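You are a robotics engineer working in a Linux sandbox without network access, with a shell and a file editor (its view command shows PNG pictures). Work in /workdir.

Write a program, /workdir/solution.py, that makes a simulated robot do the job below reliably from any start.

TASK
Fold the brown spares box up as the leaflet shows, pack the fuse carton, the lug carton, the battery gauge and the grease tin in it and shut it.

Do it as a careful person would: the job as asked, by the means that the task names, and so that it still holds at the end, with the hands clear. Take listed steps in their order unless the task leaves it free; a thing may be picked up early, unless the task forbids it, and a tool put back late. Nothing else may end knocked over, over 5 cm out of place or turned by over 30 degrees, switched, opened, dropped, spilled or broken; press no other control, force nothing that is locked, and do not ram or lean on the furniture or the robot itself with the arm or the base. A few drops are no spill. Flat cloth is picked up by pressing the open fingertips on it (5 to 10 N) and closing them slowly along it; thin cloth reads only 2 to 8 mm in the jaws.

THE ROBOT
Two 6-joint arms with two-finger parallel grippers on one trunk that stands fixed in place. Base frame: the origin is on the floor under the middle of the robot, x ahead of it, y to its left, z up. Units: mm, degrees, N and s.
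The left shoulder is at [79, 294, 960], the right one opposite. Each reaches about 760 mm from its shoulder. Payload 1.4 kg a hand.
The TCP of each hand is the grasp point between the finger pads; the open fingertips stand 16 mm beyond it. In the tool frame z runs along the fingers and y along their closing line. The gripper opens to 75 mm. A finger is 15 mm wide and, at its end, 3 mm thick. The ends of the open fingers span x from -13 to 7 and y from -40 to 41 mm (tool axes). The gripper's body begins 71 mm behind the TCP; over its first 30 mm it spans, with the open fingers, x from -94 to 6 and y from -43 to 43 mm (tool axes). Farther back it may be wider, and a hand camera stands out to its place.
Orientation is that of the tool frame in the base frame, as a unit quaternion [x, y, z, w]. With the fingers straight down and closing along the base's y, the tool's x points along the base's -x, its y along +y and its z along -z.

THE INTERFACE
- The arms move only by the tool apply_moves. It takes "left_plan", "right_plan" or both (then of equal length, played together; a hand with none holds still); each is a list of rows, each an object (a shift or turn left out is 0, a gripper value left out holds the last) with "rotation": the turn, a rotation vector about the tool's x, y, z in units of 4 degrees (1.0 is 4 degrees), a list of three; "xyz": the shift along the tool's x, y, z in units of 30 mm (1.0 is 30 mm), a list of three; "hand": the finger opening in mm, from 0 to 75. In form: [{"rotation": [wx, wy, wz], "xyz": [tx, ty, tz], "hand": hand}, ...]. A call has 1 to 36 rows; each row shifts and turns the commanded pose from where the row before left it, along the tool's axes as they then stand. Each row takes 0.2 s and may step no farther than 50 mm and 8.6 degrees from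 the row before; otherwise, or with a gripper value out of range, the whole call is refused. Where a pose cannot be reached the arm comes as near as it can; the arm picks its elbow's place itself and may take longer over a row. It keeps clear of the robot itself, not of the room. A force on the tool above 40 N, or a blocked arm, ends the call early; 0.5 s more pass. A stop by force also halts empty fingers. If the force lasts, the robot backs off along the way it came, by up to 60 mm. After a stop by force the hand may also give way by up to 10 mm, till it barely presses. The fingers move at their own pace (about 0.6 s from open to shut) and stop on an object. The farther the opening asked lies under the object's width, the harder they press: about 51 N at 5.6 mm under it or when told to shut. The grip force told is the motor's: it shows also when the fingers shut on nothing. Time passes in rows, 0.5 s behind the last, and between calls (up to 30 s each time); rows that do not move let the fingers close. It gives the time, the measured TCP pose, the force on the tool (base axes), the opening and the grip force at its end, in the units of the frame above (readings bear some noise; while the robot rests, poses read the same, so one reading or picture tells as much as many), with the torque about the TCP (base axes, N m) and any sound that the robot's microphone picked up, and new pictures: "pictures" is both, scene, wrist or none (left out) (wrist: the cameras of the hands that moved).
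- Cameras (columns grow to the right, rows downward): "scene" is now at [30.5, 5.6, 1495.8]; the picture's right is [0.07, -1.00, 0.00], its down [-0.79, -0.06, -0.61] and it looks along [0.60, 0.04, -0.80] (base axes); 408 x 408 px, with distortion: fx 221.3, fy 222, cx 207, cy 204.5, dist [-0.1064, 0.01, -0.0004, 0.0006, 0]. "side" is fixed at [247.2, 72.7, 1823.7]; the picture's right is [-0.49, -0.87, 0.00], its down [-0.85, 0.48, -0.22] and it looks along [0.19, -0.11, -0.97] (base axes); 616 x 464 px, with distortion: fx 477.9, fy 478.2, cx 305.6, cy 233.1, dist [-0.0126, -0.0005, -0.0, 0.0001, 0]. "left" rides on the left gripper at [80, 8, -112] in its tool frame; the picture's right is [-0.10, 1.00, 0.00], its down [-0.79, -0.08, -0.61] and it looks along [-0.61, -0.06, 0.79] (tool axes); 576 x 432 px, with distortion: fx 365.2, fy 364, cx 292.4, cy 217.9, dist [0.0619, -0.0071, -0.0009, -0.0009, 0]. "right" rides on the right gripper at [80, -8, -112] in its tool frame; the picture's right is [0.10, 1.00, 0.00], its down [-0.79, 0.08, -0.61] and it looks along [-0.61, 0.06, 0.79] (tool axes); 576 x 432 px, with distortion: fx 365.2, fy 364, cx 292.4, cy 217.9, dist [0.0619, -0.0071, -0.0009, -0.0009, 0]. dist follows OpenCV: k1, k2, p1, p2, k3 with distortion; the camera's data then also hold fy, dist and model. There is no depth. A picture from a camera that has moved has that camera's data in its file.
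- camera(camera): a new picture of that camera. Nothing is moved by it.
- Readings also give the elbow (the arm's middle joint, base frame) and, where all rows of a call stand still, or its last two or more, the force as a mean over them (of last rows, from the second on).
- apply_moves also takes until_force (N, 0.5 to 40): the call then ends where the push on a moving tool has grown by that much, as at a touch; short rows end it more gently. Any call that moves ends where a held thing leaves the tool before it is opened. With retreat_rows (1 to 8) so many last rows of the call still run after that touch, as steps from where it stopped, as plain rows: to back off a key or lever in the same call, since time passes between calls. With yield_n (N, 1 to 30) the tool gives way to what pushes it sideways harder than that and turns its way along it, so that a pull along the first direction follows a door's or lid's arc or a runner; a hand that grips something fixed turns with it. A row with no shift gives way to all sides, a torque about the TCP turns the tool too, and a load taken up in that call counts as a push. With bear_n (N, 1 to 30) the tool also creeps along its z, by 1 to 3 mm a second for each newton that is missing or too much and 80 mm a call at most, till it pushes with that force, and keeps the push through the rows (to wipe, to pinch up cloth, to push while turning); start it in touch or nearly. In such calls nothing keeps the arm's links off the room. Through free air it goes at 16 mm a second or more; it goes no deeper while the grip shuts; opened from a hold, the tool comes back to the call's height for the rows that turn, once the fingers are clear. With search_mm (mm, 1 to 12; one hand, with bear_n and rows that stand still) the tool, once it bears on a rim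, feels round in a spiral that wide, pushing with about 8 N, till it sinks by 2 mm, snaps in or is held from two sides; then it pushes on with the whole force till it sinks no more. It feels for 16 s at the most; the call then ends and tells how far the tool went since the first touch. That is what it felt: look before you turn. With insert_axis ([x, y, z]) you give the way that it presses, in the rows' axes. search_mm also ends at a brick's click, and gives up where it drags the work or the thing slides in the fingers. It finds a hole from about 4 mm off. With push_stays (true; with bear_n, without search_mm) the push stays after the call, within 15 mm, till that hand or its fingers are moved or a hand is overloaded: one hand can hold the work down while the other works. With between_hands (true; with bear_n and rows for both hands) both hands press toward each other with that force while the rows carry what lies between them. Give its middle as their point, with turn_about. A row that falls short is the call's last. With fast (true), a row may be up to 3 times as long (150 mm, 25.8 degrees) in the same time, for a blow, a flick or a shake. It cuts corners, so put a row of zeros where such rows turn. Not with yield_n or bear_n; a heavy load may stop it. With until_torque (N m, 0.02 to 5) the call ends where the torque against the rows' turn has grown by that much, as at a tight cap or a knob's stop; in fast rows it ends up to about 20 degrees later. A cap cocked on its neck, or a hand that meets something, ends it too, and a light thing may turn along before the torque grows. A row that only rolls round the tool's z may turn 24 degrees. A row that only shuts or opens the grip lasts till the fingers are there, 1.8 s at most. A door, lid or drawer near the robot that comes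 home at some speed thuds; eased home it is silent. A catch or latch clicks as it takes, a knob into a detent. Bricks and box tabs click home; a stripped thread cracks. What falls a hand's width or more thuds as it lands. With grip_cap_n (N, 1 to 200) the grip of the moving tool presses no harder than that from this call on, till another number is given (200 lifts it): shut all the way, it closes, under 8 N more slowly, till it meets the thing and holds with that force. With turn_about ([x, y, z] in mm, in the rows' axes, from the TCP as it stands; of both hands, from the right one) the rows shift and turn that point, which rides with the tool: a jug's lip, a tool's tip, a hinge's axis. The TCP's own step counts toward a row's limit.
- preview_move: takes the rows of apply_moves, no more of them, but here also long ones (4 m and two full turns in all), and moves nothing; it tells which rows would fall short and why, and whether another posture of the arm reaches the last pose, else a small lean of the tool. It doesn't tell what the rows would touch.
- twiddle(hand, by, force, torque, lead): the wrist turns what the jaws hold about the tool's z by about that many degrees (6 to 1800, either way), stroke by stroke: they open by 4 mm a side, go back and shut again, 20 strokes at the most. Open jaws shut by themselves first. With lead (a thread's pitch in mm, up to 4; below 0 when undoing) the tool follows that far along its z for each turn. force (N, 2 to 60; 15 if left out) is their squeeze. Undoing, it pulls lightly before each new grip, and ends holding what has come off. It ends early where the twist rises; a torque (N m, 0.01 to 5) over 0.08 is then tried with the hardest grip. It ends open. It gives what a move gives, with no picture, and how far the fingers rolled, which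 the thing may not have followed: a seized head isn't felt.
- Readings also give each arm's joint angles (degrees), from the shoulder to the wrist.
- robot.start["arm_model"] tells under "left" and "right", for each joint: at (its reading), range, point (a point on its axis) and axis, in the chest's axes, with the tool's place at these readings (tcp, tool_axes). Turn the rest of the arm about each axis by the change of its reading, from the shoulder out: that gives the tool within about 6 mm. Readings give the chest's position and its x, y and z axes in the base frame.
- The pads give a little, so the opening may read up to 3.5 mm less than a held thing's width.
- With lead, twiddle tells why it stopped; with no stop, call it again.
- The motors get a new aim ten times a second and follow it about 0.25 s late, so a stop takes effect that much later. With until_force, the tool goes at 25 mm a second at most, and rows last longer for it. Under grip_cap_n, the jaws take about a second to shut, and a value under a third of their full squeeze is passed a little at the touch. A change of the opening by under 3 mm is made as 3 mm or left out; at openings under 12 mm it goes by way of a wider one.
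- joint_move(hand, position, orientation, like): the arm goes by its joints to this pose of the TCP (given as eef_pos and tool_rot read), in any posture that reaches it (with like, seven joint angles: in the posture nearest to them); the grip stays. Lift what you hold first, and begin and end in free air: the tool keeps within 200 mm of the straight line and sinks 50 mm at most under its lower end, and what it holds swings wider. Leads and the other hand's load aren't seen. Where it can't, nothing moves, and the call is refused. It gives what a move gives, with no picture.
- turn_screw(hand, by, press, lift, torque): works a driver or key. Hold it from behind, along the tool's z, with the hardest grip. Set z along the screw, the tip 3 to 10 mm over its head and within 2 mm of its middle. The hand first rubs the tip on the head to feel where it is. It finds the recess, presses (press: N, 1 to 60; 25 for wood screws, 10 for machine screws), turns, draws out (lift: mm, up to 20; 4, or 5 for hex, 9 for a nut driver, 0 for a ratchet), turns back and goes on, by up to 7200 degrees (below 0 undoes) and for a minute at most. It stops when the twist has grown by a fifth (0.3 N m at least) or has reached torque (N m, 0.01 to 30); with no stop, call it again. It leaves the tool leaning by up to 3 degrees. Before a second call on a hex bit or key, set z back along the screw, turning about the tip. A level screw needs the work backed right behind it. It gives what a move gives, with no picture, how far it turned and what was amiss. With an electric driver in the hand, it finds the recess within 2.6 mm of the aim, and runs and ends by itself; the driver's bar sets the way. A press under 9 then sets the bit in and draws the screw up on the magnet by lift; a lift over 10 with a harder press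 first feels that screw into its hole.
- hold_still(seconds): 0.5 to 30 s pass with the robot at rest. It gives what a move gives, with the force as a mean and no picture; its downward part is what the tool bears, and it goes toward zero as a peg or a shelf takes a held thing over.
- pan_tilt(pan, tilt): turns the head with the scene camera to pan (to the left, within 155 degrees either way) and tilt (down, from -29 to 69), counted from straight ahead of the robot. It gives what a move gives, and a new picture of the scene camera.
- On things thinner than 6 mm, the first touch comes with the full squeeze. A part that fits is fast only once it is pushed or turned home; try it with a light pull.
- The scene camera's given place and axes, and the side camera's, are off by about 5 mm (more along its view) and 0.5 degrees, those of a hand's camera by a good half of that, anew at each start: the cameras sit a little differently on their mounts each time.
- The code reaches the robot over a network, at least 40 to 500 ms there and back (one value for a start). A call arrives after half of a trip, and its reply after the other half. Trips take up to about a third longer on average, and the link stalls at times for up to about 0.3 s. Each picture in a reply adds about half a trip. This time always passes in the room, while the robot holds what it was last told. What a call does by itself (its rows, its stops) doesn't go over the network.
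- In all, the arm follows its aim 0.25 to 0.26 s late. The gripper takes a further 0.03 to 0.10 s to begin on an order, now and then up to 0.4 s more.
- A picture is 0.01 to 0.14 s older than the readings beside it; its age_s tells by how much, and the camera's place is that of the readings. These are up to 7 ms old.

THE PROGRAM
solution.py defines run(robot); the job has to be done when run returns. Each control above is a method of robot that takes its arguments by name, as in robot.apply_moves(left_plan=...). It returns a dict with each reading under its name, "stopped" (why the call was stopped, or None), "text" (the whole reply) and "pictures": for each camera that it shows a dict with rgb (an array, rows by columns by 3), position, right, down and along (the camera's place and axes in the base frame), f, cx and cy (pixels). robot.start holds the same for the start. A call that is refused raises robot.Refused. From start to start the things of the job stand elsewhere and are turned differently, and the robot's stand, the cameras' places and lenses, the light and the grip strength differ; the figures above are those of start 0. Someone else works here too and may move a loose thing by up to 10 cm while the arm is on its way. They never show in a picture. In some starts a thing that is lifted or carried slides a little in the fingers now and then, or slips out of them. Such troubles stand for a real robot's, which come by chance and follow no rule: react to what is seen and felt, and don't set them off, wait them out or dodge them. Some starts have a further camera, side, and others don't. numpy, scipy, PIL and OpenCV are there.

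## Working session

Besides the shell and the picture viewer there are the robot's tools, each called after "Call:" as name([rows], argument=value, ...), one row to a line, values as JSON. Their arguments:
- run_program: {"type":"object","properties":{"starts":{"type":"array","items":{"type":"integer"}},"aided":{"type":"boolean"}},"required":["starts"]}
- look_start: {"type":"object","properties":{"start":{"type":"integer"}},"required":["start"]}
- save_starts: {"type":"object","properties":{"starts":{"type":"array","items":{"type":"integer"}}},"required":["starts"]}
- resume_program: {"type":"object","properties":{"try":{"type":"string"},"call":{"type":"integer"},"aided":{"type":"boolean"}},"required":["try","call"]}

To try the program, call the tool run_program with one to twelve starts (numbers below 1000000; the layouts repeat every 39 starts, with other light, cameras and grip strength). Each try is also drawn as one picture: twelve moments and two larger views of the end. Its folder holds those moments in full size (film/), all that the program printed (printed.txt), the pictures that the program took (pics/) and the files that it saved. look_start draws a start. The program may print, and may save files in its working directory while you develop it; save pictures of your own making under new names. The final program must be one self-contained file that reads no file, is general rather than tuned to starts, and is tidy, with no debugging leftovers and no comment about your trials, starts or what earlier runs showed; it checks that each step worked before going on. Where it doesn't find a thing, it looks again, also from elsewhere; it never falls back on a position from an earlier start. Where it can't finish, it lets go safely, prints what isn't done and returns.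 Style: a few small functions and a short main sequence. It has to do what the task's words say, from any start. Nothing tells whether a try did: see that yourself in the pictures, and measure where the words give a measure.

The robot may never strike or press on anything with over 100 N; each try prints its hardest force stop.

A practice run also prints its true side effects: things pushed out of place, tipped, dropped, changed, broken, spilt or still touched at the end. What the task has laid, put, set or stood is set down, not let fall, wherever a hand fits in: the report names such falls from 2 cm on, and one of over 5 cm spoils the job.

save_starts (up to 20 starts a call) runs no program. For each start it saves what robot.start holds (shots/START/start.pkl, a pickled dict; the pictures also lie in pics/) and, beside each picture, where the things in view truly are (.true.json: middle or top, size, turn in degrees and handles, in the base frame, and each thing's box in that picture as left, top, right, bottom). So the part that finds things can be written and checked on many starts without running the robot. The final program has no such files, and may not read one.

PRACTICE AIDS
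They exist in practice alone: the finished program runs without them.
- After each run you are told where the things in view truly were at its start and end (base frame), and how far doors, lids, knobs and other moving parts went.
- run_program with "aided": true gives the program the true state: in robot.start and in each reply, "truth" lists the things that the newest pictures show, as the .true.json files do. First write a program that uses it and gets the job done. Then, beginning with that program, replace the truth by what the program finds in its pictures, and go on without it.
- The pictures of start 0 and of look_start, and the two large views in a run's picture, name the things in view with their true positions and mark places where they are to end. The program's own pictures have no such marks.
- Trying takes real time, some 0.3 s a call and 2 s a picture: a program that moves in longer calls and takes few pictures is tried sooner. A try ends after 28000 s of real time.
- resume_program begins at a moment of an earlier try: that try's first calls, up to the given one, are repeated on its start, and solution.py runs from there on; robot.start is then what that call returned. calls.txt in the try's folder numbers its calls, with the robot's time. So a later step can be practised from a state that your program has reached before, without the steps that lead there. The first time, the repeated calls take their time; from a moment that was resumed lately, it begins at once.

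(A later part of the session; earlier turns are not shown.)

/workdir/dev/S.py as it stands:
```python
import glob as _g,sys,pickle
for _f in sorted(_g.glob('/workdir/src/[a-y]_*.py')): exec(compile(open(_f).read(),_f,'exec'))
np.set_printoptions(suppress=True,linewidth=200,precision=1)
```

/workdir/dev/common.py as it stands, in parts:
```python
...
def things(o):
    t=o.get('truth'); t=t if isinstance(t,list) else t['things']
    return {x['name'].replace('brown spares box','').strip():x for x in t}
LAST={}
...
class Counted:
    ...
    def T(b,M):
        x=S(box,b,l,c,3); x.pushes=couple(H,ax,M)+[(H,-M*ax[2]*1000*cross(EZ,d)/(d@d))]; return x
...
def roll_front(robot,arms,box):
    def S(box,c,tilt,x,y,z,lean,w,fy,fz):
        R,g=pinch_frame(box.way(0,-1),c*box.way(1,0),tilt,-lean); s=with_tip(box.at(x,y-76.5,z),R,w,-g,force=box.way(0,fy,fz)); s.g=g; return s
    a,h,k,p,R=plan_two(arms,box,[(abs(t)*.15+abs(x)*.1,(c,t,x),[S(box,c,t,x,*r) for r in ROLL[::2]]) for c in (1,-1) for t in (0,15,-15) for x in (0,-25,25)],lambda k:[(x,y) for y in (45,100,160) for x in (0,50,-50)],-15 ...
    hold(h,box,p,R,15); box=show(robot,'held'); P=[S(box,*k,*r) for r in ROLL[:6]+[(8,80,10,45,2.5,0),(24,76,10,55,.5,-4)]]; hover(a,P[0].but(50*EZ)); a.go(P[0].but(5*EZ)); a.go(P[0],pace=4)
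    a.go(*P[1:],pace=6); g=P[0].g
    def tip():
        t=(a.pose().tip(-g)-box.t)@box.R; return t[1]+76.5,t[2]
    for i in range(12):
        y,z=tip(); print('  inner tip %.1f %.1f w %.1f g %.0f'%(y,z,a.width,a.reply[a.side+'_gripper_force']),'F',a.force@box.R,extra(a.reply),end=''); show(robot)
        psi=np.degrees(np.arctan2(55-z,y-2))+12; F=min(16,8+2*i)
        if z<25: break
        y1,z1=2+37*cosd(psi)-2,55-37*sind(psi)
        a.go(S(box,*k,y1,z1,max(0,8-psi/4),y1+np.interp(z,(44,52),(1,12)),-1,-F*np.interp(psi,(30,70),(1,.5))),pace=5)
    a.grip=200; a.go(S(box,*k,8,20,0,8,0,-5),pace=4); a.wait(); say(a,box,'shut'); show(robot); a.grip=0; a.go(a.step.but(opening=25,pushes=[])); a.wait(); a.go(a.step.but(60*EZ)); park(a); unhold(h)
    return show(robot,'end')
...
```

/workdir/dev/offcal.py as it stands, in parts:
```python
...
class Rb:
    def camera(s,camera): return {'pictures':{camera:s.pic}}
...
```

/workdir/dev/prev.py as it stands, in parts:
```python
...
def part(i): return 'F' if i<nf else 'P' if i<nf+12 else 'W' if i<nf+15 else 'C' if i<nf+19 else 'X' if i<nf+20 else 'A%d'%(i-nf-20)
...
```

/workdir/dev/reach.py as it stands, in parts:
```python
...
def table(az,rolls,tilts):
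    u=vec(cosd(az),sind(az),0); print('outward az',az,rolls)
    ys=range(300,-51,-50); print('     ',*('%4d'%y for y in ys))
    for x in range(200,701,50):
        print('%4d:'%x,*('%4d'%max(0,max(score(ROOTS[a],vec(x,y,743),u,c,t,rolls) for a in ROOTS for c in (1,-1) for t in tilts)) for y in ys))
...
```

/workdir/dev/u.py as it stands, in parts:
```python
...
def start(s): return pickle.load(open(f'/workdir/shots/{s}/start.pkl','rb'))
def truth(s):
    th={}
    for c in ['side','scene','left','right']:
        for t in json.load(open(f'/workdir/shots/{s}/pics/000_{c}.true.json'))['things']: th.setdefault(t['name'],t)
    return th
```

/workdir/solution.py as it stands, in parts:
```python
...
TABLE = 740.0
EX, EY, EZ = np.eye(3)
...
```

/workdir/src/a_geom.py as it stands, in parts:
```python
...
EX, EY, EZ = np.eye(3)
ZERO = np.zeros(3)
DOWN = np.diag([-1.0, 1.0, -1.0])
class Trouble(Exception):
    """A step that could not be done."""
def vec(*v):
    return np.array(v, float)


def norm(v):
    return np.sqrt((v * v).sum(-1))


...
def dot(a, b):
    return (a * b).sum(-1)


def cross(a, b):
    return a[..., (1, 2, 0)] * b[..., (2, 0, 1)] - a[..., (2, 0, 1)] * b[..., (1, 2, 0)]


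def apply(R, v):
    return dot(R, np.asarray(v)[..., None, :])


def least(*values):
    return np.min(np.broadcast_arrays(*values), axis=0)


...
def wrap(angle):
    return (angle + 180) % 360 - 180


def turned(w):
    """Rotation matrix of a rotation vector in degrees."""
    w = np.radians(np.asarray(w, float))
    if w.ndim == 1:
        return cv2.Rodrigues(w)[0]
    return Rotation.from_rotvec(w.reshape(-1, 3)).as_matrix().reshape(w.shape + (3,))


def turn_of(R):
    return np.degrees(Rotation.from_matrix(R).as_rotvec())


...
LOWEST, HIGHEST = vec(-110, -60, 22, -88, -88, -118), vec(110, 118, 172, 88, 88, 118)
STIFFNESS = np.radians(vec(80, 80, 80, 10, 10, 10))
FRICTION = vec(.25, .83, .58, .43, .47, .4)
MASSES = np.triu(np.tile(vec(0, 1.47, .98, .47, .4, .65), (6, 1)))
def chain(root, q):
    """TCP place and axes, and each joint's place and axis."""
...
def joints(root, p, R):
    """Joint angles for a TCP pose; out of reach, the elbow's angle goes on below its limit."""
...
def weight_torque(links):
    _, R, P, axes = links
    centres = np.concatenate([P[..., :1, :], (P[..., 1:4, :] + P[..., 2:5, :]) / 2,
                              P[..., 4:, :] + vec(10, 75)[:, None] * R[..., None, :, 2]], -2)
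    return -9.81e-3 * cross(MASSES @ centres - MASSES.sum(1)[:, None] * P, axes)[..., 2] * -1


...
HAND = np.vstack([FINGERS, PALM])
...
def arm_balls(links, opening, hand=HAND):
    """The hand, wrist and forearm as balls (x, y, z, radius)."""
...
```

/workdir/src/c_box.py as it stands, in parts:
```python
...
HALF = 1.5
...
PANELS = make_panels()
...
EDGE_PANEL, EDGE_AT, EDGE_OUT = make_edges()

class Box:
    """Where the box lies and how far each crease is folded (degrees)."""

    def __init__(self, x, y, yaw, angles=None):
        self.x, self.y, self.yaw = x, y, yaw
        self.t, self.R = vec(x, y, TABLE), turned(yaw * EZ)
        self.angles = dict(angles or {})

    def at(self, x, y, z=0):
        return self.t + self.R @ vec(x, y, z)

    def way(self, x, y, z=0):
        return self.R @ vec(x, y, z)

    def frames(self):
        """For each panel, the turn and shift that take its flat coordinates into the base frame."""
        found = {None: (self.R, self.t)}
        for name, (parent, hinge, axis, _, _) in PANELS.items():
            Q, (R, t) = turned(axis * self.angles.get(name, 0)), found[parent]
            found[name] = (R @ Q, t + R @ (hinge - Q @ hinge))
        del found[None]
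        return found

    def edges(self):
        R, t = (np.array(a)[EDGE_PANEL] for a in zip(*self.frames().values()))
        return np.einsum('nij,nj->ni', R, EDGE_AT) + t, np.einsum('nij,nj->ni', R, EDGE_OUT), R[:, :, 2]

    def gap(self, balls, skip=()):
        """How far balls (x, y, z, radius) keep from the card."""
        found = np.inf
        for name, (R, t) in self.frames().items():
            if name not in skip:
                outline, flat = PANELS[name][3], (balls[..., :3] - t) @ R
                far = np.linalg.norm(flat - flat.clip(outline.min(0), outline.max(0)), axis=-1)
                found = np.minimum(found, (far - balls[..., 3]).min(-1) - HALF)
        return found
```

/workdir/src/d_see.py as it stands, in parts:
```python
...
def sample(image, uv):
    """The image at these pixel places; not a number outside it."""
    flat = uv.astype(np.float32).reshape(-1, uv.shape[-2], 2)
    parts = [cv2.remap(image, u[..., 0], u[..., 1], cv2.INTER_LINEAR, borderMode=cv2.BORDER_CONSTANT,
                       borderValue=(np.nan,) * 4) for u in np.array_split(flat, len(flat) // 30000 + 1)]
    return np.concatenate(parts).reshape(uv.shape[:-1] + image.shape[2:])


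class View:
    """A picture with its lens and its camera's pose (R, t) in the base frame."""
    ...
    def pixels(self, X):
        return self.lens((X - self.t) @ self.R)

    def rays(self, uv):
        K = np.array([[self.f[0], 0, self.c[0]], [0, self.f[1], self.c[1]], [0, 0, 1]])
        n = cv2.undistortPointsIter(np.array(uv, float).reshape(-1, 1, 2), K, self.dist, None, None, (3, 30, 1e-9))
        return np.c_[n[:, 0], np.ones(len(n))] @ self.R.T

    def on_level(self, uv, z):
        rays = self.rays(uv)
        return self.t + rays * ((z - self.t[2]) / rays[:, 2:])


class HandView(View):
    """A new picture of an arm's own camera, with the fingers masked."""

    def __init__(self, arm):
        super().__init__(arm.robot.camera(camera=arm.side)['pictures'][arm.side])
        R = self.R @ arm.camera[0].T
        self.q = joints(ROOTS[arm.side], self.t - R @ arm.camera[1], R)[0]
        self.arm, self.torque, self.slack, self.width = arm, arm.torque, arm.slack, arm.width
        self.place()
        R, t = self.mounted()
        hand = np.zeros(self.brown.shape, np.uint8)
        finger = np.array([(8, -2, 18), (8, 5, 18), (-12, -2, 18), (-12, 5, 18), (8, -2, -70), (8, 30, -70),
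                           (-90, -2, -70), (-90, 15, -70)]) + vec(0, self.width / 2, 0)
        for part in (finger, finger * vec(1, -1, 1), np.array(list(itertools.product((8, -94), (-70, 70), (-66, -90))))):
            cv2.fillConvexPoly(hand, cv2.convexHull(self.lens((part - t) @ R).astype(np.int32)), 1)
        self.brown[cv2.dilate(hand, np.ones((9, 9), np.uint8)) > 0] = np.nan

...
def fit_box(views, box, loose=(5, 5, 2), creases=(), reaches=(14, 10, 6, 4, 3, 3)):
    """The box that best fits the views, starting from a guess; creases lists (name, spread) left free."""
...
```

View /workdir/start0/pics/000_scene.png

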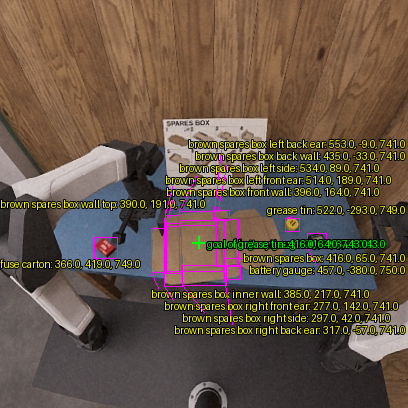

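```bash
cd /workdir; python3 - <<'E'
import re
s=open('src/a_geom.py').read()
s=s.replace("return -9.81e-3 * cross(MASSES @ centres - MASSES.sum(1)[:, None] * P, axes)[..., 2] * -1","return 9.81e-3 * cross(MASSES @ centres - MASSES.sum(1)[:, None] * P, axes)[..., 2]")
open('src/a_geom.py','w').write(s)
E
cat > src/b_arm.py <<'E'
# ---------------------------------------------------------------- arm control

TIP = vec(3, 0, 16)
FLEX = vec(0, .06, .2, .26, .25, .25)
BACKLASH = vec(.13, .07, .02, .05, .04, .07)
ROOTS = {'left': vec(60, 300, 960), 'right': vec(60, -300, 960)}
STILL = dict(xyz=[0, 0, 0])


class Step:
    """A true tool pose with its opening, and the force and moment (N m) that the tool is to exert there."""

    def __init__(self, p, R, opening, force=ZERO, moment=ZERO):
        self.p, self.R, self.opening, self.force, self.moment = self.parts = p, R, opening, force, moment

    def __getitem__(self, index):
        return Step(*(part[index] for part in self.parts))

    def tip(self, finger=0):
        """The end of one finger (-1 or 1 along the tool's y), or the middle between them."""
        return self.p + self.R @ (TIP + finger * (self.opening / 2 + HALF) * EY)

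    def but(self, shift=ZERO, opening=None):
        """The step without its load, shifted or opened otherwise."""
        return Step(self.p + shift, self.R, self.opening if opening is None else opening)

    def pushing(self, force, at=None, moment=ZERO):
        lever = ((self.tip() if at is None else at) - self.p) / 1000
        return Step(self.p, self.R, self.opening, self.force + force, self.moment + moment + cross(lever, force))


def stack(steps):
    return Step(*(np.array(part, float) for part in zip(*(step.parts for step in steps))))


def with_tip(point, R, opening, finger=0):
    return Step(point - Step(ZERO, R, opening).tip(finger), R, opening)


class Arm:
    """One arm, driven in true poses: its joint offsets, give and friction are allowed for."""

    def __init__(self, robot, side):
        self.robot, self.side, self.root = robot, side, ROOTS[side]
        self.offset, self.flex, self.mount = np.zeros(6), FLEX.copy(), np.zeros(6)
        self.droop, self.slack = np.zeros(6), np.zeros(6)
        self.home = Step(self.root * vec(0, 1.6, 1) + vec(250, 0, 20), DOWN, 75)
        self.read(robot.start)
        self.rebase()
        self.told, self.grip = min(self.width, 75.0), 0
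        view = View(robot.start['pictures'][side])
        self.camera = self.R.T @ view.R, self.R.T @ (view.t - self.p)

    def read(self, reply):
        self.reply, self.p = reply, np.array(reply[self.side + '_eef_pos'])
        self.R = Rotation.from_quat(reply[self.side + '_tool_rot']).as_matrix()
        self.width = reply[self.side + '_gripper_width']
        self.q = joints(ROOTS[self.side], self.p, self.R)

    def rebase(self):
        """Carry on from the measured pose, as the robot does after a stop."""
        self.sent, self.aim, self.wish, self.torque = (self.p, self.R), self.q, self.q, np.zeros(6)
        self.step = self.pose()

    def joint_error(self, q, torque, slack):
        load = weight_torque(chain(ZERO, q)) - .55 * torque
        return self.offset + self.flex * load + .07 * np.tanh(load / .1) - BACKLASH * slack

    def pose(self):
        return Step(*chain(self.root, self.q + self.joint_error(self.q, self.torque, self.slack))[:2], self.width)

    def angles(self, step):
        return joints(self.root, step.p, step.R)

    def load(self, step):
        p, _, points, axes = chain(self.root, self.angles(step))
        return dot(axes, cross(p[..., None, :] - points, step.force[..., None, :]) / 1000 + step.moment[..., None, :])

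    def aims(self, step):
        """The joint angles that the motors are told for a step."""
        q, torque = self.angles(step), self.load(step)
        return q - self.joint_error(q, torque, 0) + torque / STIFFNESS

    def balls(self, step, hand=HAND):
        return arm_balls(chain(self.root, self.angles(step)), step.opening, hand)

    def aimed_balls(self, step):
        """Where the robot believes that it is sending the arm."""
        return arm_balls(chain(ROOTS[self.side], self.aims(step)), step.opening)

    def rows(self, q, torque, opening):
        """Rows that bring the true joint angles to q while the joints exert this torque."""
        wish = q - self.joint_error(q, torque, 0)
        aim = wish + torque / STIFFNESS
        self.slack = np.clip(self.slack + (aim - self.aim) / .1, -1, 1)
        self.aim, self.torque, self.wish = aim, torque, wish + BACKLASH * self.slack
        told = np.clip(aim + (FRICTION + BACKLASH) * self.slack - self.droop, LOWEST + .5, HIGHEST - .5)
        (p0, R0), (p, R) = self.sent, chain(ROOTS[self.side], told)[:2]
        self.sent, w = (p, R), turn_of(R0.T @ R)
        if self.grip:
            self.told = 0.0
        elif abs(opening - self.told) >= 3.05:
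            self.told = float(np.clip(opening, 0, 75))
        n = int(max(norm(p - p0) / 48, norm(w) / 8.4)) + 1
        return [dict(xyz=((R0 @ turned(w * i / n)).T @ (p - p0) / n / 30).tolist(), rotation=(w / n / 4).tolist(),
                     hand=self.told) for i in range(n)]

    def plan(self, step, pace):
        """Rows along a straight line to a step; pace is in mm a row."""
        a, self.step, rows = self.step, step, []
        w, t0, t1 = turn_of(step.R @ a.R.T), self.torque, self.load(step)
        n = int(max(norm(step.tip() - a.tip()), 4.5 * norm(w), 3 * abs(t1 - t0).max()) / pace) + 1
        for s in np.arange(1, n + 1) / n:
            between = with_tip(a.tip() + s * (step.tip() - a.tip()), turned(s * w) @ a.R, 0)
            rows += self.rows(self.angles(between), t0 + s * (t1 - t0), a.opening + s * (step.opening - a.opening))
        return rows

    def go(self, *steps, pace=12):
        play({self: steps}, pace)

    def wait(self, rows=4):
        send({self: self.plan(self.step, 12) + [STILL] * rows})


def send(plans):
    """Play rows for one or both arms and let them come to rest."""
    robot, count = next(iter(plans)).robot, max(map(len, plans.values())) + 2
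    for i in range(0, count, 36):
        n = min(36, count - i)
        rows = {arm.side + '_plan': (r[i:i + n] + [STILL] * n)[:n] for arm, r in plans.items()}
        try:
            reply = robot.apply_moves(pictures='none', grip_cap_n=max(arm.grip for arm in plans) or 200, **rows)
            ended = reply['stopped'] or 'out of reach' in reply['text'] and 'out of reach'
        except robot.Refused as refusal:
            reply, ended = robot.hold_still(seconds=.5), str(refusal)
        for arm in plans:
            arm.read(reply)
            if ended:
                arm.rebase()
        if ended:
            raise Trouble('a move was cut short: ' + ended)


def play(paths, pace=12):
    """Move arms through their steps, in time with each other."""
    plans = {arm: [] for arm in paths}
    for steps in zip(*paths.values()):
        for arm, step in zip(paths, steps):
            plans[arm] += arm.plan(step, pace)
        count = max(map(len, plans.values()))
        for rows in plans.values():
            rows += [STILL] * (count - len(rows))
    send(plans)
E
cat dev/v1.py; grep -n "def load_torque" -A6 old/src4/a_geom.py; grep -h "!!" runs/0[2-4]*/printed.txt | cut -c1-260 | sed 's/^ *!! [0-9]* //' | sort | uniq -c | sort -rn | cut -c1-230 | head -20
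```

```text
exec(open('S.py').read()); import u
ims=[]
for s in map(int,sys.argv[1:]):
    v=View(u.start(s)['pictures']['scene']); xs,ys=np.arange(1100,50,-2.5),np.arange(800,-800,-2.5)
    G=np.stack([*np.meshgrid(ys,xs)[::-1],np.full((len(xs),len(ys)),740.)],-1)
    im=np.nan_to_num(sample(v.rgb,v.pixels(G))).astype(np.uint8)[...,::-1].copy(); cv2.putText(im,str(s),(5,20),0,.7,(0,255,255),2); ims.append(im)
cv2.imwrite('/tmp/m.png',np.vstack([np.hstack(ims[i:i+3]) for i in range(0,len(ims),3)]))
94:def load_torque(root, q, force, point):
95-    """Joint torques (N m) with which the arm exerts a force at a point."""
96-    _, _, points, axes = chain(root, q)
97-    return np.cross(axes, point - points) @ force / 1000
98-
99-
100-def weight_torque(q):
      4 None left hand out of reach, approached as far as the arm can: row 1 (row 1: the arm would meet the other arm; short by 3.0 mm and 1.0 degrees)
      2 None left hand out of reach, approached as far as the arm can: row 1 (row 1: the arm would meet the other arm; short by 40.0 mm and 7.0 degrees)
      2 None left hand out of reach, approached as far as the arm can: row 1 (row 1: the arm would meet the other arm; short by 33.0 mm and 6.0 degrees)
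      2 None left hand out of reach, approached as far as the arm can: row 1 (row 1: the arm would meet the other arm; short by 31.0 mm and 6.0 degrees)
      1 stopped in row 9 (right hand): the force on the tool passed its limit at 40 N (the readings are from after the stop); the commanded pose is now the measured one stops so far: 2, the hardest at 40 N | stopped in row 9 (righ
      1 stopped in row 9 (left hand): the force on the tool passed its limit at 40 N (the readings are from after the stop); the commanded pose is now the measured one stopped in row 9 (left hand): the force on the tool passed its
      1 stopped in row 2 (right hand): the arm was blocked (hand on something outside); the commanded pose is now the measured one right hand out of reach, approached as far as the arm can: row 1 (row 1: the arm would meet the oth
      1 stopped in row 2 (left hand): the arm was blocked (hand on something outside); the commanded pose is now the measured one left hand out of reach, approached as far as the arm can: row 1 (row 1: the arm would meet the other
      1 stopped in row 12 (right hand): the held thing left the tool; the commanded pose is now the measured one stops so far: 1, the hardest at 40 N | stopped in row 12 (right hand): the held thing left the tool; the commanded po
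      1 stopped in row 11 (left hand): the held thing left the tool; the commanded pose is now the measured one stopped in row 11 (left hand): the held thing left the tool; the commanded pose is now the measured one
      1 stopped in row 1 (left hand): the arm was blocked (hand on something outside); the commanded pose is now the measured one left hand out of reach, approached as far as the arm can: row 1 (row 1: the arm would meet the other
      1 stopped in row 1 (left hand): the arm was blocked (hand on something outside); the commanded pose is now the measured one left hand out of reach, approached as far as the arm can: row 1 (row 1: the arm would meet the other
      1 stopped in row 1 (left hand): the arm was blocked (arm near the other arm); the commanded pose is now the measured one left hand out of reach, approached as far as the arm can: row 1 (row 1: the arm would meet the other ar
      1 None right hand out of reach, approached as far as the arm can: row 7 (row 7: the arm would meet the other arm; short by 27.0 mm and 3.0 degrees)
      1 None right hand out of reach, approached as far as the arm can: row 6 (row 6: the arm would meet the robot's body; short by 4.0 mm and 1.0 degrees) | stops
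      1 None right hand out of reach, approached as far as the arm can: row 6 (row 6: the arm would meet the robot's body; short by 13.0 mm and 3.0 degrees) | stop
      1 None right hand out of reach, approached as far as the arm can: row 5 (row 5: the arm would meet the robot's body; short by 15.0 mm and 3.0 degrees) | stop
      1 None right hand out of reach, approached as far as the arm can: row 3 (row 3: joint 6 at its end (1 is at the shoulder); short by 10.0 mm and 1.0 degrees) 
      1 None right hand out of reach, approached as far as the arm can: row 3 (row 3: joint 4 at its end (1 is at the shoulder); short by 7.0 mm and 0.0 degrees)
      1 None right hand out of reach, approached as far as the arm can: row 3 (row 3: joint 4 at its end (1 is at the shoulder); short by 10.0 mm and 2.0 degrees) 
```

```bash
cd /workdir/dev; python3 v1.py 1 8 16 17 26 9 && echo ok
```

```text
ok
```

View /tmp/m.png

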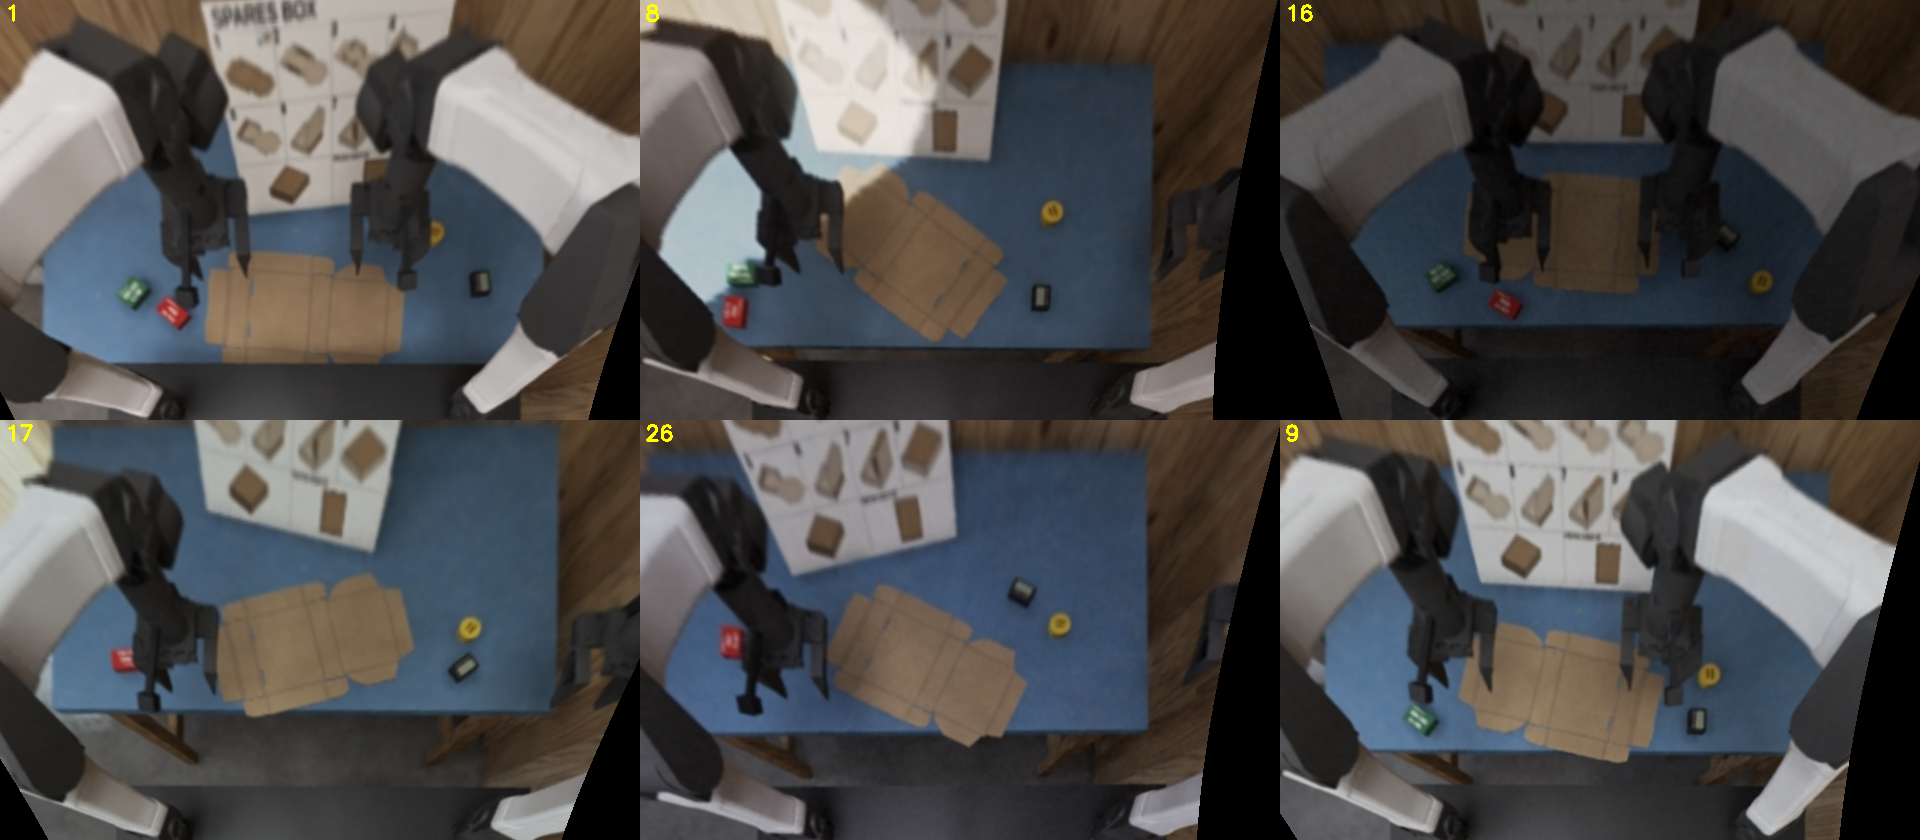

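```bash
cd /workdir; python3 - <<'E'
s=open('src/c_box.py').read()
i=s.index('class Box:')
s=s[:i]+'''class Box:
    """Where the box lies and how far each crease is folded (degrees)."""

    def __init__(self, x, y, yaw, angles=()):
        self.x, self.y, self.yaw = self.place = x, y, yaw
        self.t, self.R = vec(x, y, TABLE), turned(yaw * EZ)
        self.angles = {**dict.fromkeys(PANELS, 0), **dict(angles)}
        self.frames = {None: (self.R, self.t)}
        for name, (parent, hinge, axis, _, _) in PANELS.items():
            Q, (R, t) = turned(axis * self.angles[name]), self.frames[parent]
            self.frames[name] = (R @ Q, t + R @ (hinge - Q @ hinge))
        del self.frames[None]

    def moved(self, x, y, yaw):
        return Box(x, y, yaw, self.angles)

    def bent(self, angles):
        return Box(*self.place, {**self.angles, **angles})

    def at(self, x, y, z=0, panel='base'):
        """Where a point of the flat blank now is."""
        R, t = self.frames[panel]
        return t + R @ vec(x, y, z)

    def way(self, x, y, z=0, panel='base'):
        return self.frames[panel][0] @ vec(x, y, z)

    def outline(self, name):
        R, t = self.frames[name]
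        return PANELS[name][3] @ R.T + t

    def corners(self):
        return np.vstack([self.outline(name) for name in PANELS])

    def edges(self):
        R, t = (np.array(a)[EDGE_PANEL] for a in zip(*self.frames.values()))
        return apply(R, EDGE_AT) + t, apply(R, EDGE_OUT), R[:, :, 2]

    def gap(self, balls, skip=()):
        """How far each set of balls (x, y, z, radius) keeps from the card."""
        found = np.inf
        for name, (R, t) in self.frames.items():
            if name not in skip:
                outline, flat = PANELS[name][3], (balls[..., :3] - t) @ R
                far = norm(flat - flat.clip(outline.min(0), outline.max(0)))
                found = np.minimum(found, (far - balls[..., 3]).min(-1, initial=999) - HALF)
        return found
'''
open('src/c_box.py','w').write(s)
s=open('src/d_see.py').read()
s=s.replace("joints(ROOTS[arm.side], self.t - R @ arm.camera[1], R)[0]","joints(ROOTS[arm.side], self.t - R @ arm.camera[1], R)")
s=s.replace('''        return self.t + rays * ((z - self.t[2]) / rays[:, 2:])
''','''        return self.t + rays * ((z - self.t[2]) / rays[:, 2:])

    def hide(self, balls):
        """Blank out what these balls cover."""
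        depth, mask = (balls[:, :3] - self.t) @ self.R[:, 2], np.zeros(self.brown.shape, np.uint8)
        for (u, v), r, z in zip(self.pixels(balls[:, :3]), balls[:, 3], depth):
            if z > 40:
                cv2.circle(mask, (int(u), int(v)), int((1.2 * r + 10) * self.f[0] / z), 1, -1)
        self.rgb[mask > 0] = self.brown[mask > 0] = np.nan
''')
open('src/d_see.py','w').write(s)
E
cat > src/e_find.py <<'E'
# ---------------------------------------------------------------- finding things in the head camera's picture

CELL = 4
GRID = np.stack(np.meshgrid(np.arange(0, 1100, CELL), np.arange(-800, 800, CELL), [TABLE], indexing='ij'), -1)[:, :, 0]


class Table:
    """The table's near edge and the leaflet that stands on it."""

    def __init__(self, view):
        blue = np.nan_to_num(sample(view.brown, view.pixels(GRID[:, 75:-75])) / -.08).clip(0, 1).mean(1)
        self.edge = GRID[2 + np.argmax(blue[4:150] - blue[:146]), 0, 0] + 10
        pale, along, found = np.log(view.rgb.min(2) + 5), np.arange(-400, 600, 10), []
        xs = self.edge + np.arange(270, 560, CELL)
        for angle in np.arange(-21, 21.1, 1.5):
            R = turned(angle * EZ)
            line = xs[:, None, None] * EX + along[:, None] * R[:, 1] + TABLE * EZ
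            (p0, b0), (p1, b1), (_, b2) = ([sample(image, view.pixels(line + d * R[:, 0])) for image in (pale, view.brown)]
                                           for d in (-8, 10, 25))
            foot = np.nan_to_num(least((p1 - p0) / .7, 1.5 - abs(b1) / .07, 1.5 - abs(b2) / .07), nan=.2).clip(0, 1)
            score = cv2.blur(foot, (41, 1))
            i, j = np.unravel_index(score.argmax(), score.shape)
            found.append((score[i, j], angle, *line[i, j]))
        self.score, angle, *foot = max(found)
        self.foot, self.R = np.array(foot), turned(angle * EZ)

    def leaflet_gap(self, balls):
        behind, along, up = np.moveaxis((balls[..., :3] - self.foot) @ self.R, -1, 0)
        return (-least(behind - .1 * up, 225 - abs(along), 290 - up) - balls[..., 3]).min(-1)

    def before_leaflet(self, points):
        """Which points of the table's top no part of the leaflet covers in the picture."""
        behind, along, _ = np.moveaxis((points - self.foot) @ self.R, -1, 0)
        return (points[..., 0] > self.edge) & (points[..., 0] < self.edge + 660) & (
            (behind < 0) | (abs(along) > 225 + .45 * behind))


def locate(view, table, guess, turns):
    """The box's rough place: where its outline, turned by one of these angles, best covers the brown."""
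    brown = np.nan_to_num(sample(view.brown, view.pixels(GRID)) / .06 - .5).clip(-1, 1)
    brown = np.where(table.before_leaflet(GRID), brown, np.minimum(brown, 0)).astype(np.float32)
    brown, half, found = np.pad(brown, 90), 90, []
    for turn in turns:
        box, shape = guess.moved(guess.x, guess.y, guess.yaw + turn), np.zeros((2 * half + 1,) * 2, np.uint8)
        for name in PANELS:
            ray = box.outline(name) - view.t
            seen = view.t + ray * (TABLE - view.t[2]) / ray[:, 2:] - box.t
            cv2.fillConvexPoly(shape, (seen[:, 1::-1] / CELL + half).round().astype(np.int32), 1)
        pattern = 2 * shape.astype(np.float32) - cv2.dilate(shape, np.ones((9, 9), np.uint8))
        score = cv2.matchTemplate(brown, pattern, cv2.TM_CCORR) / abs(pattern).sum()
        i, j = np.unravel_index(score.argmax(), score.shape)
        found.append((score[i, j], *GRID[i, j, :2], box.yaw))
    score, *place = max(found)
    return guess.moved(*place), score
E
cat > dev/v2.py <<'E'
exec(open('S.py').read()); import u,time
class Rb:
    def __init__(s,st): s.start=st
ims=[];out={}
for s in range(39):
    st=u.start(s); v=View(st['pictures']['scene']); raw=v.rgb.copy()
    for side in ROOTS:
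        a=Arm(Rb(st),side); B=a.balls(a.pose()); B[-6:,3]=55; v.hide(B)
    t0=time.time(); T=Table(v); t1=time.time(); b,sc=locate(v,T,Box(450,50,0),np.arange(0,360,5)); t2=time.time(); tr=u.truth(s); tb=tr['brown spares box']
    f=fit_box([v],b,loose=(8,8,3),reaches=(5,4,3,3))
    print(s,'edge',T.edge,'leaf %.2f'%T.score,T.foot[:2]-(T.edge,0),'%.0f'%turn_of(T.R)[2],'box %.2f'%sc,vec(b.x,b.y,wrap(b.yaw-tb['yaw']))-vec(*tb['centre'][:2],0),vec(f.x,f.y,wrap(f.yaw-tb['yaw']))-vec(*tb['centre'][:2],0),f.support,'%.1f %.1f'%(t1-t0,t2-t1))
    out[s]=(T.edge,T.foot,T.R)
    im=np.nan_to_num(sample(raw,v.pixels(GRID))).astype(np.uint8)[...,::-1].copy(); P=lambda p:(int((p[1]+800)/4),int(p[0]/4))
    cv2.line(im,P(T.foot+210*T.R[:,1]),P(T.foot-210*T.R[:,1]),(0,0,255),1); cv2.line(im,P((T.edge,-700)),P((T.edge,700)),(0,255,255),1)
    im=im[::-1,::-1][40:245,60:320].copy(); cv2.putText(im,str(s),(5,20),0,.6,(0,255,255),2); ims.append(im)
ims+= [ims[0]*0]*3
cv2.imwrite('/tmp/m.png',np.vstack([np.hstack(ims[i:i+7]) for i in range(0,42,7)])); pickle.dump(out,open('tables.pkl','wb'))
E
cd dev; python3 v2.py
```

```text
0 edge 278.0 leaf 0.81 [407.9  19.9] 6 box 0.88 [ 4. -5. -1.] [-4.8 -2.9 -0. ] 267 0.1 0.2
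1 edge 198.0 leaf 0.67 [381.1 -29.8] 6 box 0.73 [ 5. 14. -1.] [ 3.4 12.1 -0.6] 156 0.1 0.2
2 edge 266.0 leaf 0.69 [418.   0.] 4 box 0.67 [-11.  -4.   1.] [-7.  -2.4  0.1] 206 0.1 0.2
3 edge 202.0 leaf 0.46 [355.9  80. ] 2 box 0.58 [ 1.  8. -1.] [1.5 8.6 0.2] 165 0.1 0.2
4 edge 318.0 leaf 0.57 [406.   0.] -15 box 0.62 [-11.  11.  -1.] [-11.1  10.7  -0.8] 206 0.1 0.1
5 edge 230.0 leaf 0.72 [ 460.6 -119.6] -4 box 0.79 [ 1. -2.  1.] [-2.4 -0.8  0.3] 169 0.1 0.2
6 edge 198.0 leaf 0.34 [442. -90.] 0 box 0.49 [-2.  4. -1.] [-3.8  3.1  0.3] 176 0.1 0.2
7 edge 226.0 leaf 0.61 [407.9  67.6] 15 box 0.87 [ 0.  4. -2.] [-2.8  2.8  0.4] 284 0.1 0.1
8 edge 238.0 leaf 0.57 [468.2 129.6] -4 box 0.80 [14.  2.  2.] [ 4.2  1.5 -0.1] 255 0.1 0.2
9 edge 274.0 leaf 0.83 [401.1  89.7] -4 box 0.70 [-4.  7. -2.] [-6.1  5.7 -0.2] 209 0.1 0.2
10 edge 286.0 leaf 0.36 [380.2  70. ] 2 box 0.52 [10.  1.  1.] [7.  2.3 1. ] 136 0.1 0.2
11 edge 230.0 leaf 0.76 [454. 240.] 0 box 0.60 [-1.  7. -2.] [0.8 5.3 0.4] 183 0.1 0.2
12 edge 594.0 leaf 0.20 [141.  336.1] 21 box 0.69 [464. -14. -70.] [475.5 -13.7 -68.6] 10 0.1 0.2
13 edge 214.0 leaf 0.53 [419.5  49.6] 7 box 0.56 [13. 10.  2.] [ 8.7  8.7 -0.1] 171 0.1 0.2
14 edge 186.0 leaf 0.53 [412.4 142.7] -18 box 0.80 [-8.  2.  2.] [-7.9  2.1 -0.4] 247 0.1 0.1
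15 edge 326.0 leaf 0.73 [429.4 256.8] -18 box 0.78 [ 7.  5. -1.] [ 1.7  3.6 -0.4] 227 0.1 0.2
16 edge 290.0 leaf 0.57 [442.9 -89.7] -4 box 0.45 [15. 10.  0.] [14.  11.3  0.4] 114 0.1 0.2
17 edge 370.0 leaf 0.94 [449.3  86.9] -15 box 0.89 [ 3. -8.  1.] [-3.7 -8.7 -0.2] 264 0.1 0.1
18 edge 282.0 leaf 0.48 [412.1 -88.9] 9 box 0.69 [ 4.  1. -1.] [2.2 0.2 0.4] 208 0.1 0.2
19 edge 218.0 leaf 0.70 [434.   0.] 20 box 0.57 [ -7. -11.   2.] [ -6.6 -11.3  -0. ] 206 0.1 0.1
20 edge 326.0 leaf 0.42 [474.2 159.9] -2 box 0.62 [ 8. -4. -2.] [-1.2 -0.5 -0.3] 204 0.1 0.2
21 edge 230.0 leaf 0.64 [438.  228.7] -6 box 0.64 [ 6. 12.  1.] [ 0.1  7.  -0.6] 177 0.1 0.2
22 edge 274.0 leaf 0.52 [425.9 379.5] -3 box 0.45 [ 2. 11.  0.] [-0.9  9.5  0.6] 151 0.1 0.2
23 edge 202.0 leaf 0.81 [432.  229.9] -2 box 0.78 [7. 6. 1.] [4.6 2.6 0.1] 232 0.1 0.2
24 edge 318.0 leaf 0.41 [402.  116.7] 14 box 0.62 [ 298. -915.  155.] [ 299.9 -916.3  153.7] 11 0.1 0.2
25 edge 330.0 leaf 0.43 [394.   0.] -17 box 0.44 [10.  1.  0.] [ 6.2 -2.4 -1.7] 114 0.1 0.2
26 edge 322.0 leaf 0.95 [436.3 215.2] 12 box 0.86 [-2.  6.  1.] [-4.3  4.   0.1] 282 0.1 0.2
27 edge 318.0 leaf 0.46 [444.3 -59.7] 6 box 0.59 [-1.  0.  1.] [-1.4  0.5 -0.1] 198 0.1 0.2
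28 edge 198.0 leaf 0.62 [ 425.  -139.6] 4 box 0.75 [ 3. -4. -1.] [ 0.5 -3.4 -0.2] 183 0.1 0.2
29 edge 278.0 leaf 0.37 [394.4 159.8] -3 box 0.79 [ 2. -4.  0.] [-4.8 -3.   0.7] 205 0.1 0.2
30 edge 226.0 leaf 0.46 [403.  40.] -2 box 0.63 [-5. 10.  0.] [-5.7 10.   0.6] 186 0.1 0.2
31 edge 278.0 leaf 0.49 [466.7  29.6] -9 box 0.44 [ 325. -788.  -89.] [ 325.9 -789.1  -89.6] 41 0.1 0.2
32 edge 322.0 leaf 0.59 [355.6 202.8] 15 box 0.59 [-3. -4.  1.] [-3.4 -4.1 -0.7] 187 0.1 0.2
33 edge 330.0 leaf 0.34 [384.6  -9.7] 15 box 0.63 [ 7. -3. -1.] [ 2.6 -2.9 -0.7] 182 0.1 0.2
34 edge 234.0 leaf 0.81 [388.9  69.4] 7 box 0.87 [ 6.  3. -1.] [ 6.1  2.1 -0.2] 276 0.1 0.2
35 edge 362.0 leaf 0.90 [349.8  99.7] -4 box 0.89 [-10.   5.  -1.] [-8.2  3.  -0.5] 283 0.1 0.2
36 edge 226.0 leaf 0.70 [481.8  79.9] 3 box 0.66 [-2.  0. -1.] [-8.5  0.1 -0. ] 197 0.1 0.2
37 edge 238.0 leaf 0.61 [419.9  19.9] 6 box 0.71 [6. 3. 1.] [8.8 4.5 0.2] 168 0.1 0.2
38 edge 194.0 leaf 0.49 [380.5  99.5] -6 box 0.70 [ 1.  1. -2.] [-2.6  3.1  0.5] 215 0.1 0.2
```

View /tmp/m.png

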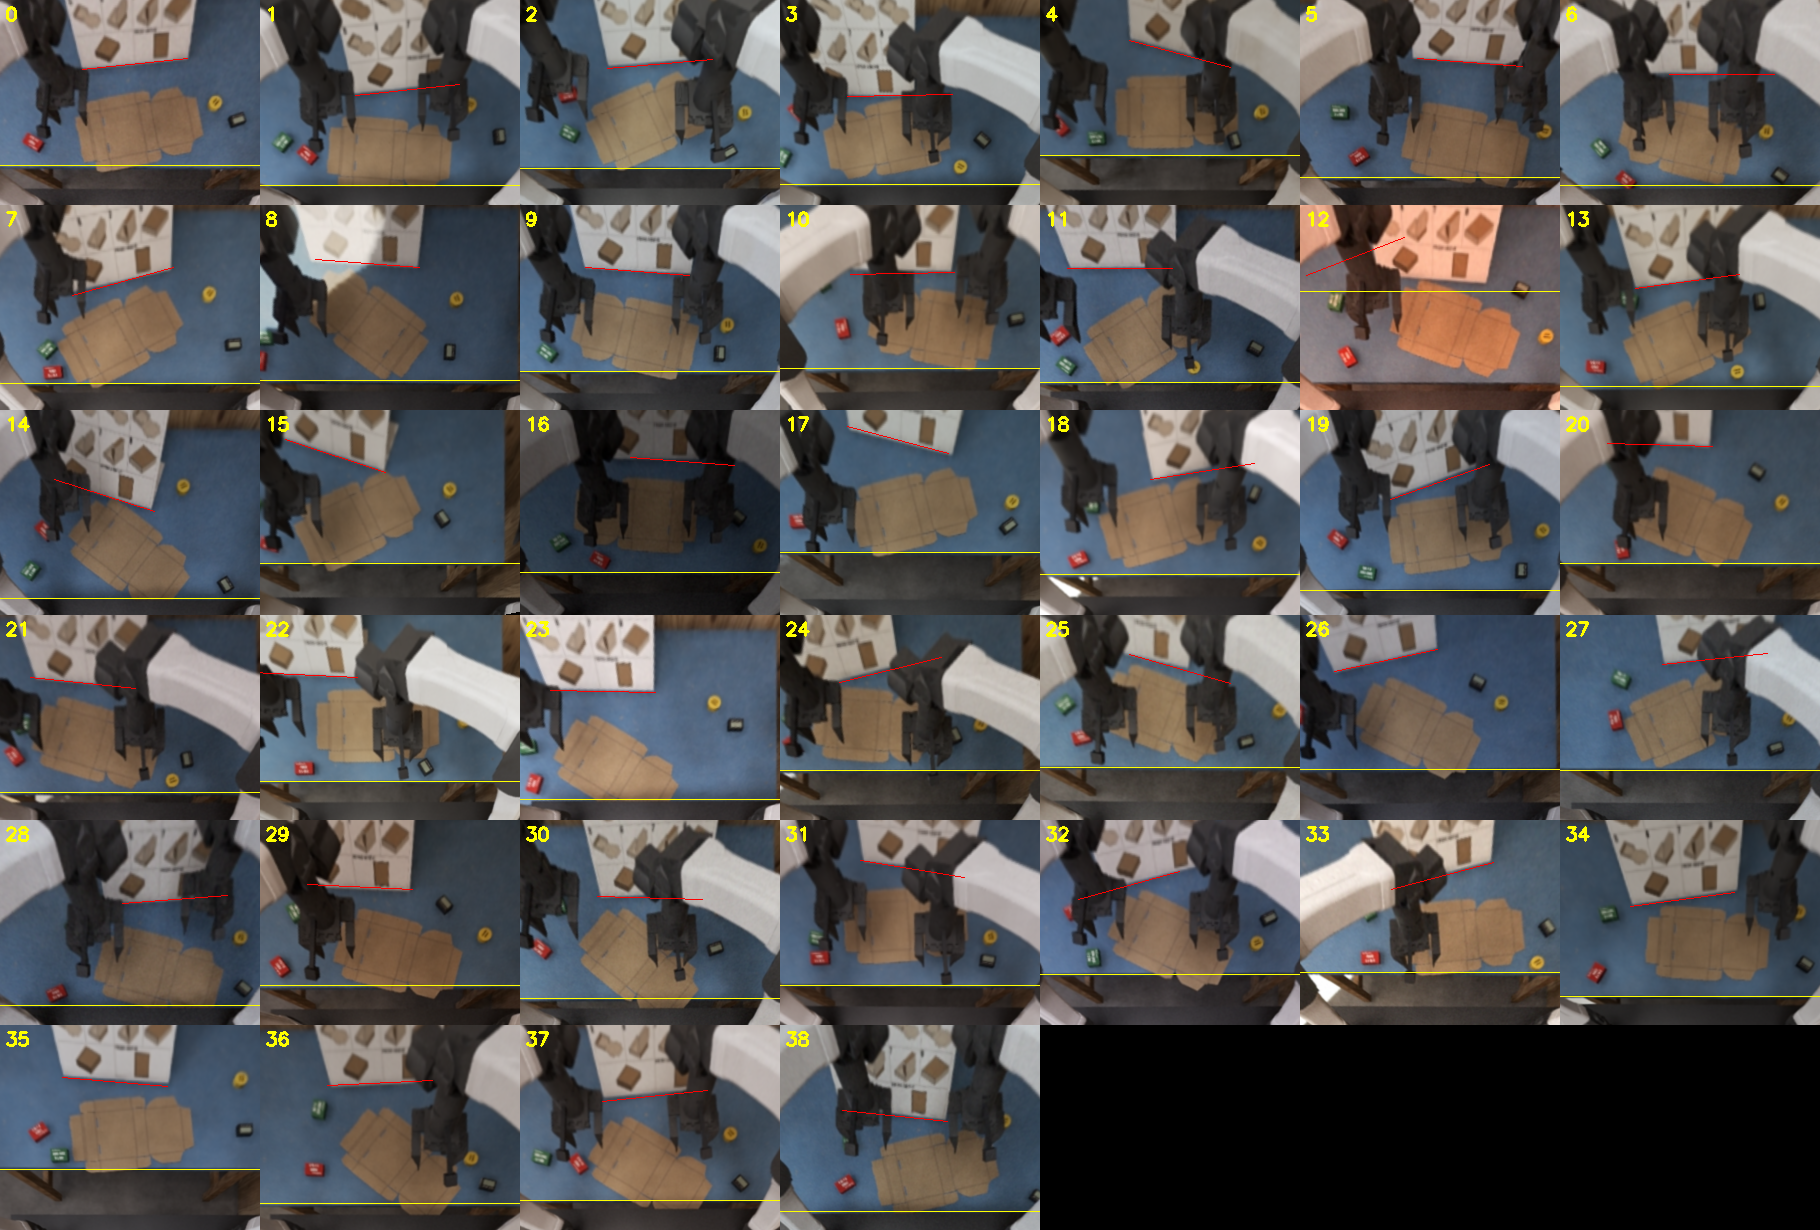

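```bash
cd /workdir/dev; cat > v3.py <<'E'
exec(open('S.py').read()); import u
np.set_printoptions(precision=2)
D={}
for s in range(39):
    st=u.start(s); tr=u.truth(s); tb=tr['brown spares box']; b=Box(*tb['centre'][:2],tb['yaw'])
    nz={k:t['now'] for k,t in tr.items() if abs(t.get('now',0))>1}
    if nz or tb['tilt']: print(s,nz,tb['tilt'])
    for cam in ('scene','left','right'):
        v=View(st['pictures'][cam]); G=GRID[75:160:2,60:340:2].reshape(-1,1,3); px=sample(v.rgb,v.pixels(G).reshape(1,-1,2))[0]; G=G[:,0]
        ok=np.isfinite(px[:,0])&((G-v.t)@v.R[:,2]>50); g=b.gap(np.c_[G,0*G[:,:1]][:,None])
        L=np.log(px+3); c=np.c_[L[:,0]-L[:,2],L[:,1]-L[:,2]]
        t=ok&(g>30); k=ok&(g<1)
        if t.sum()<200: continue
        t&=c[:,0]<np.percentile(c[t,0],40); T=np.median(c[t],0)
        K=np.median(c[k&(c[:,0]>np.percentile(c[k,0],60))],0) if k.sum()>200 else T*np.nan
        D[s,cam]=(T,K-T,np.median(px[t],0))
for cam in ('scene','left','right'):
    for i,n in enumerate(('table','card-table','rgb')):
        A=np.array([d[i] for k,d in D.items() if k[1]==cam]); print(cam,n,*np.nanpercentile(A,[0,10,50,90,100],axis=0))
print([D[12,c] for c in ('scene','left','right') if (12,c) in D])
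im=[cv2.resize(u.start(s)['pictures'][c]['rgb'][...,::-1],(480,400)) for s,c in ((12,'left'),(12,'right'),(15,'scene'),(15,'left'))]
cv2.imwrite('/tmp/m.png',np.hstack(im))
E
python3 v3.py
```

```text
scene table [-0.55 -0.29] [-0.51 -0.24] [-0.42 -0.2 ] [-0.35 -0.15] [ 0.03 -0.04]
scene card-table [0.85 0.44] [0.89 0.46] [0.92 0.48] [0.95 0.49] [1.01 0.52]
scene rgb [33.12 44.34 57.39] [53.63 69.28 85.9 ] [ 70.28  90.9  111.43] [ 85.18 107.07 129.78] [117.31 116.95 137.99]
left table [-0.65 -0.29] [-0.54 -0.27] [-0.44 -0.21] [-0.38 -0.17] [-0.3  -0.15]
left card-table [0.89 0.46] [0.91 0.47] [0.94 0.49] [0.96 0.5 ] [1.   0.52]
left rgb [57.71 74.18 93.79] [63.95 82.38 99.85] [ 75.86  96.72 123.37] [ 91.41 114.27 143.46] [109.01 140.25 167.96]
right table [-0.52 -0.25] [-0.48 -0.24] [-0.41 -0.2 ] [-0.37 -0.15] [-0.34 -0.13]
right card-table [0.85 0.45] [0.88 0.46] [0.91 0.47] [0.95 0.49] [0.96 0.5 ]
right rgb [49.14 64.25 77.42] [59.21 74.38 88.76] [ 67.    86.56 109.1 ] [ 84.13 106.09 127.85] [ 93.66 114.82 137.03]
[(array([ 0.03, -0.04], dtype=float32), array([0.9 , 0.48], dtype=float32), array([117.31, 109.41, 114.06], dtype=float32)), (array([-0.38, -0.19], dtype=float32), array([0.91, 0.47], dtype=float32), array([ 91.91, 112.38, 136.22], dtype=float32)), (array([-0.37, -0.17], dtype=float32), array([0.85, 0.45], dtype=float32), array([ 93.66, 114.82, 137.03], dtype=float32))]
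```

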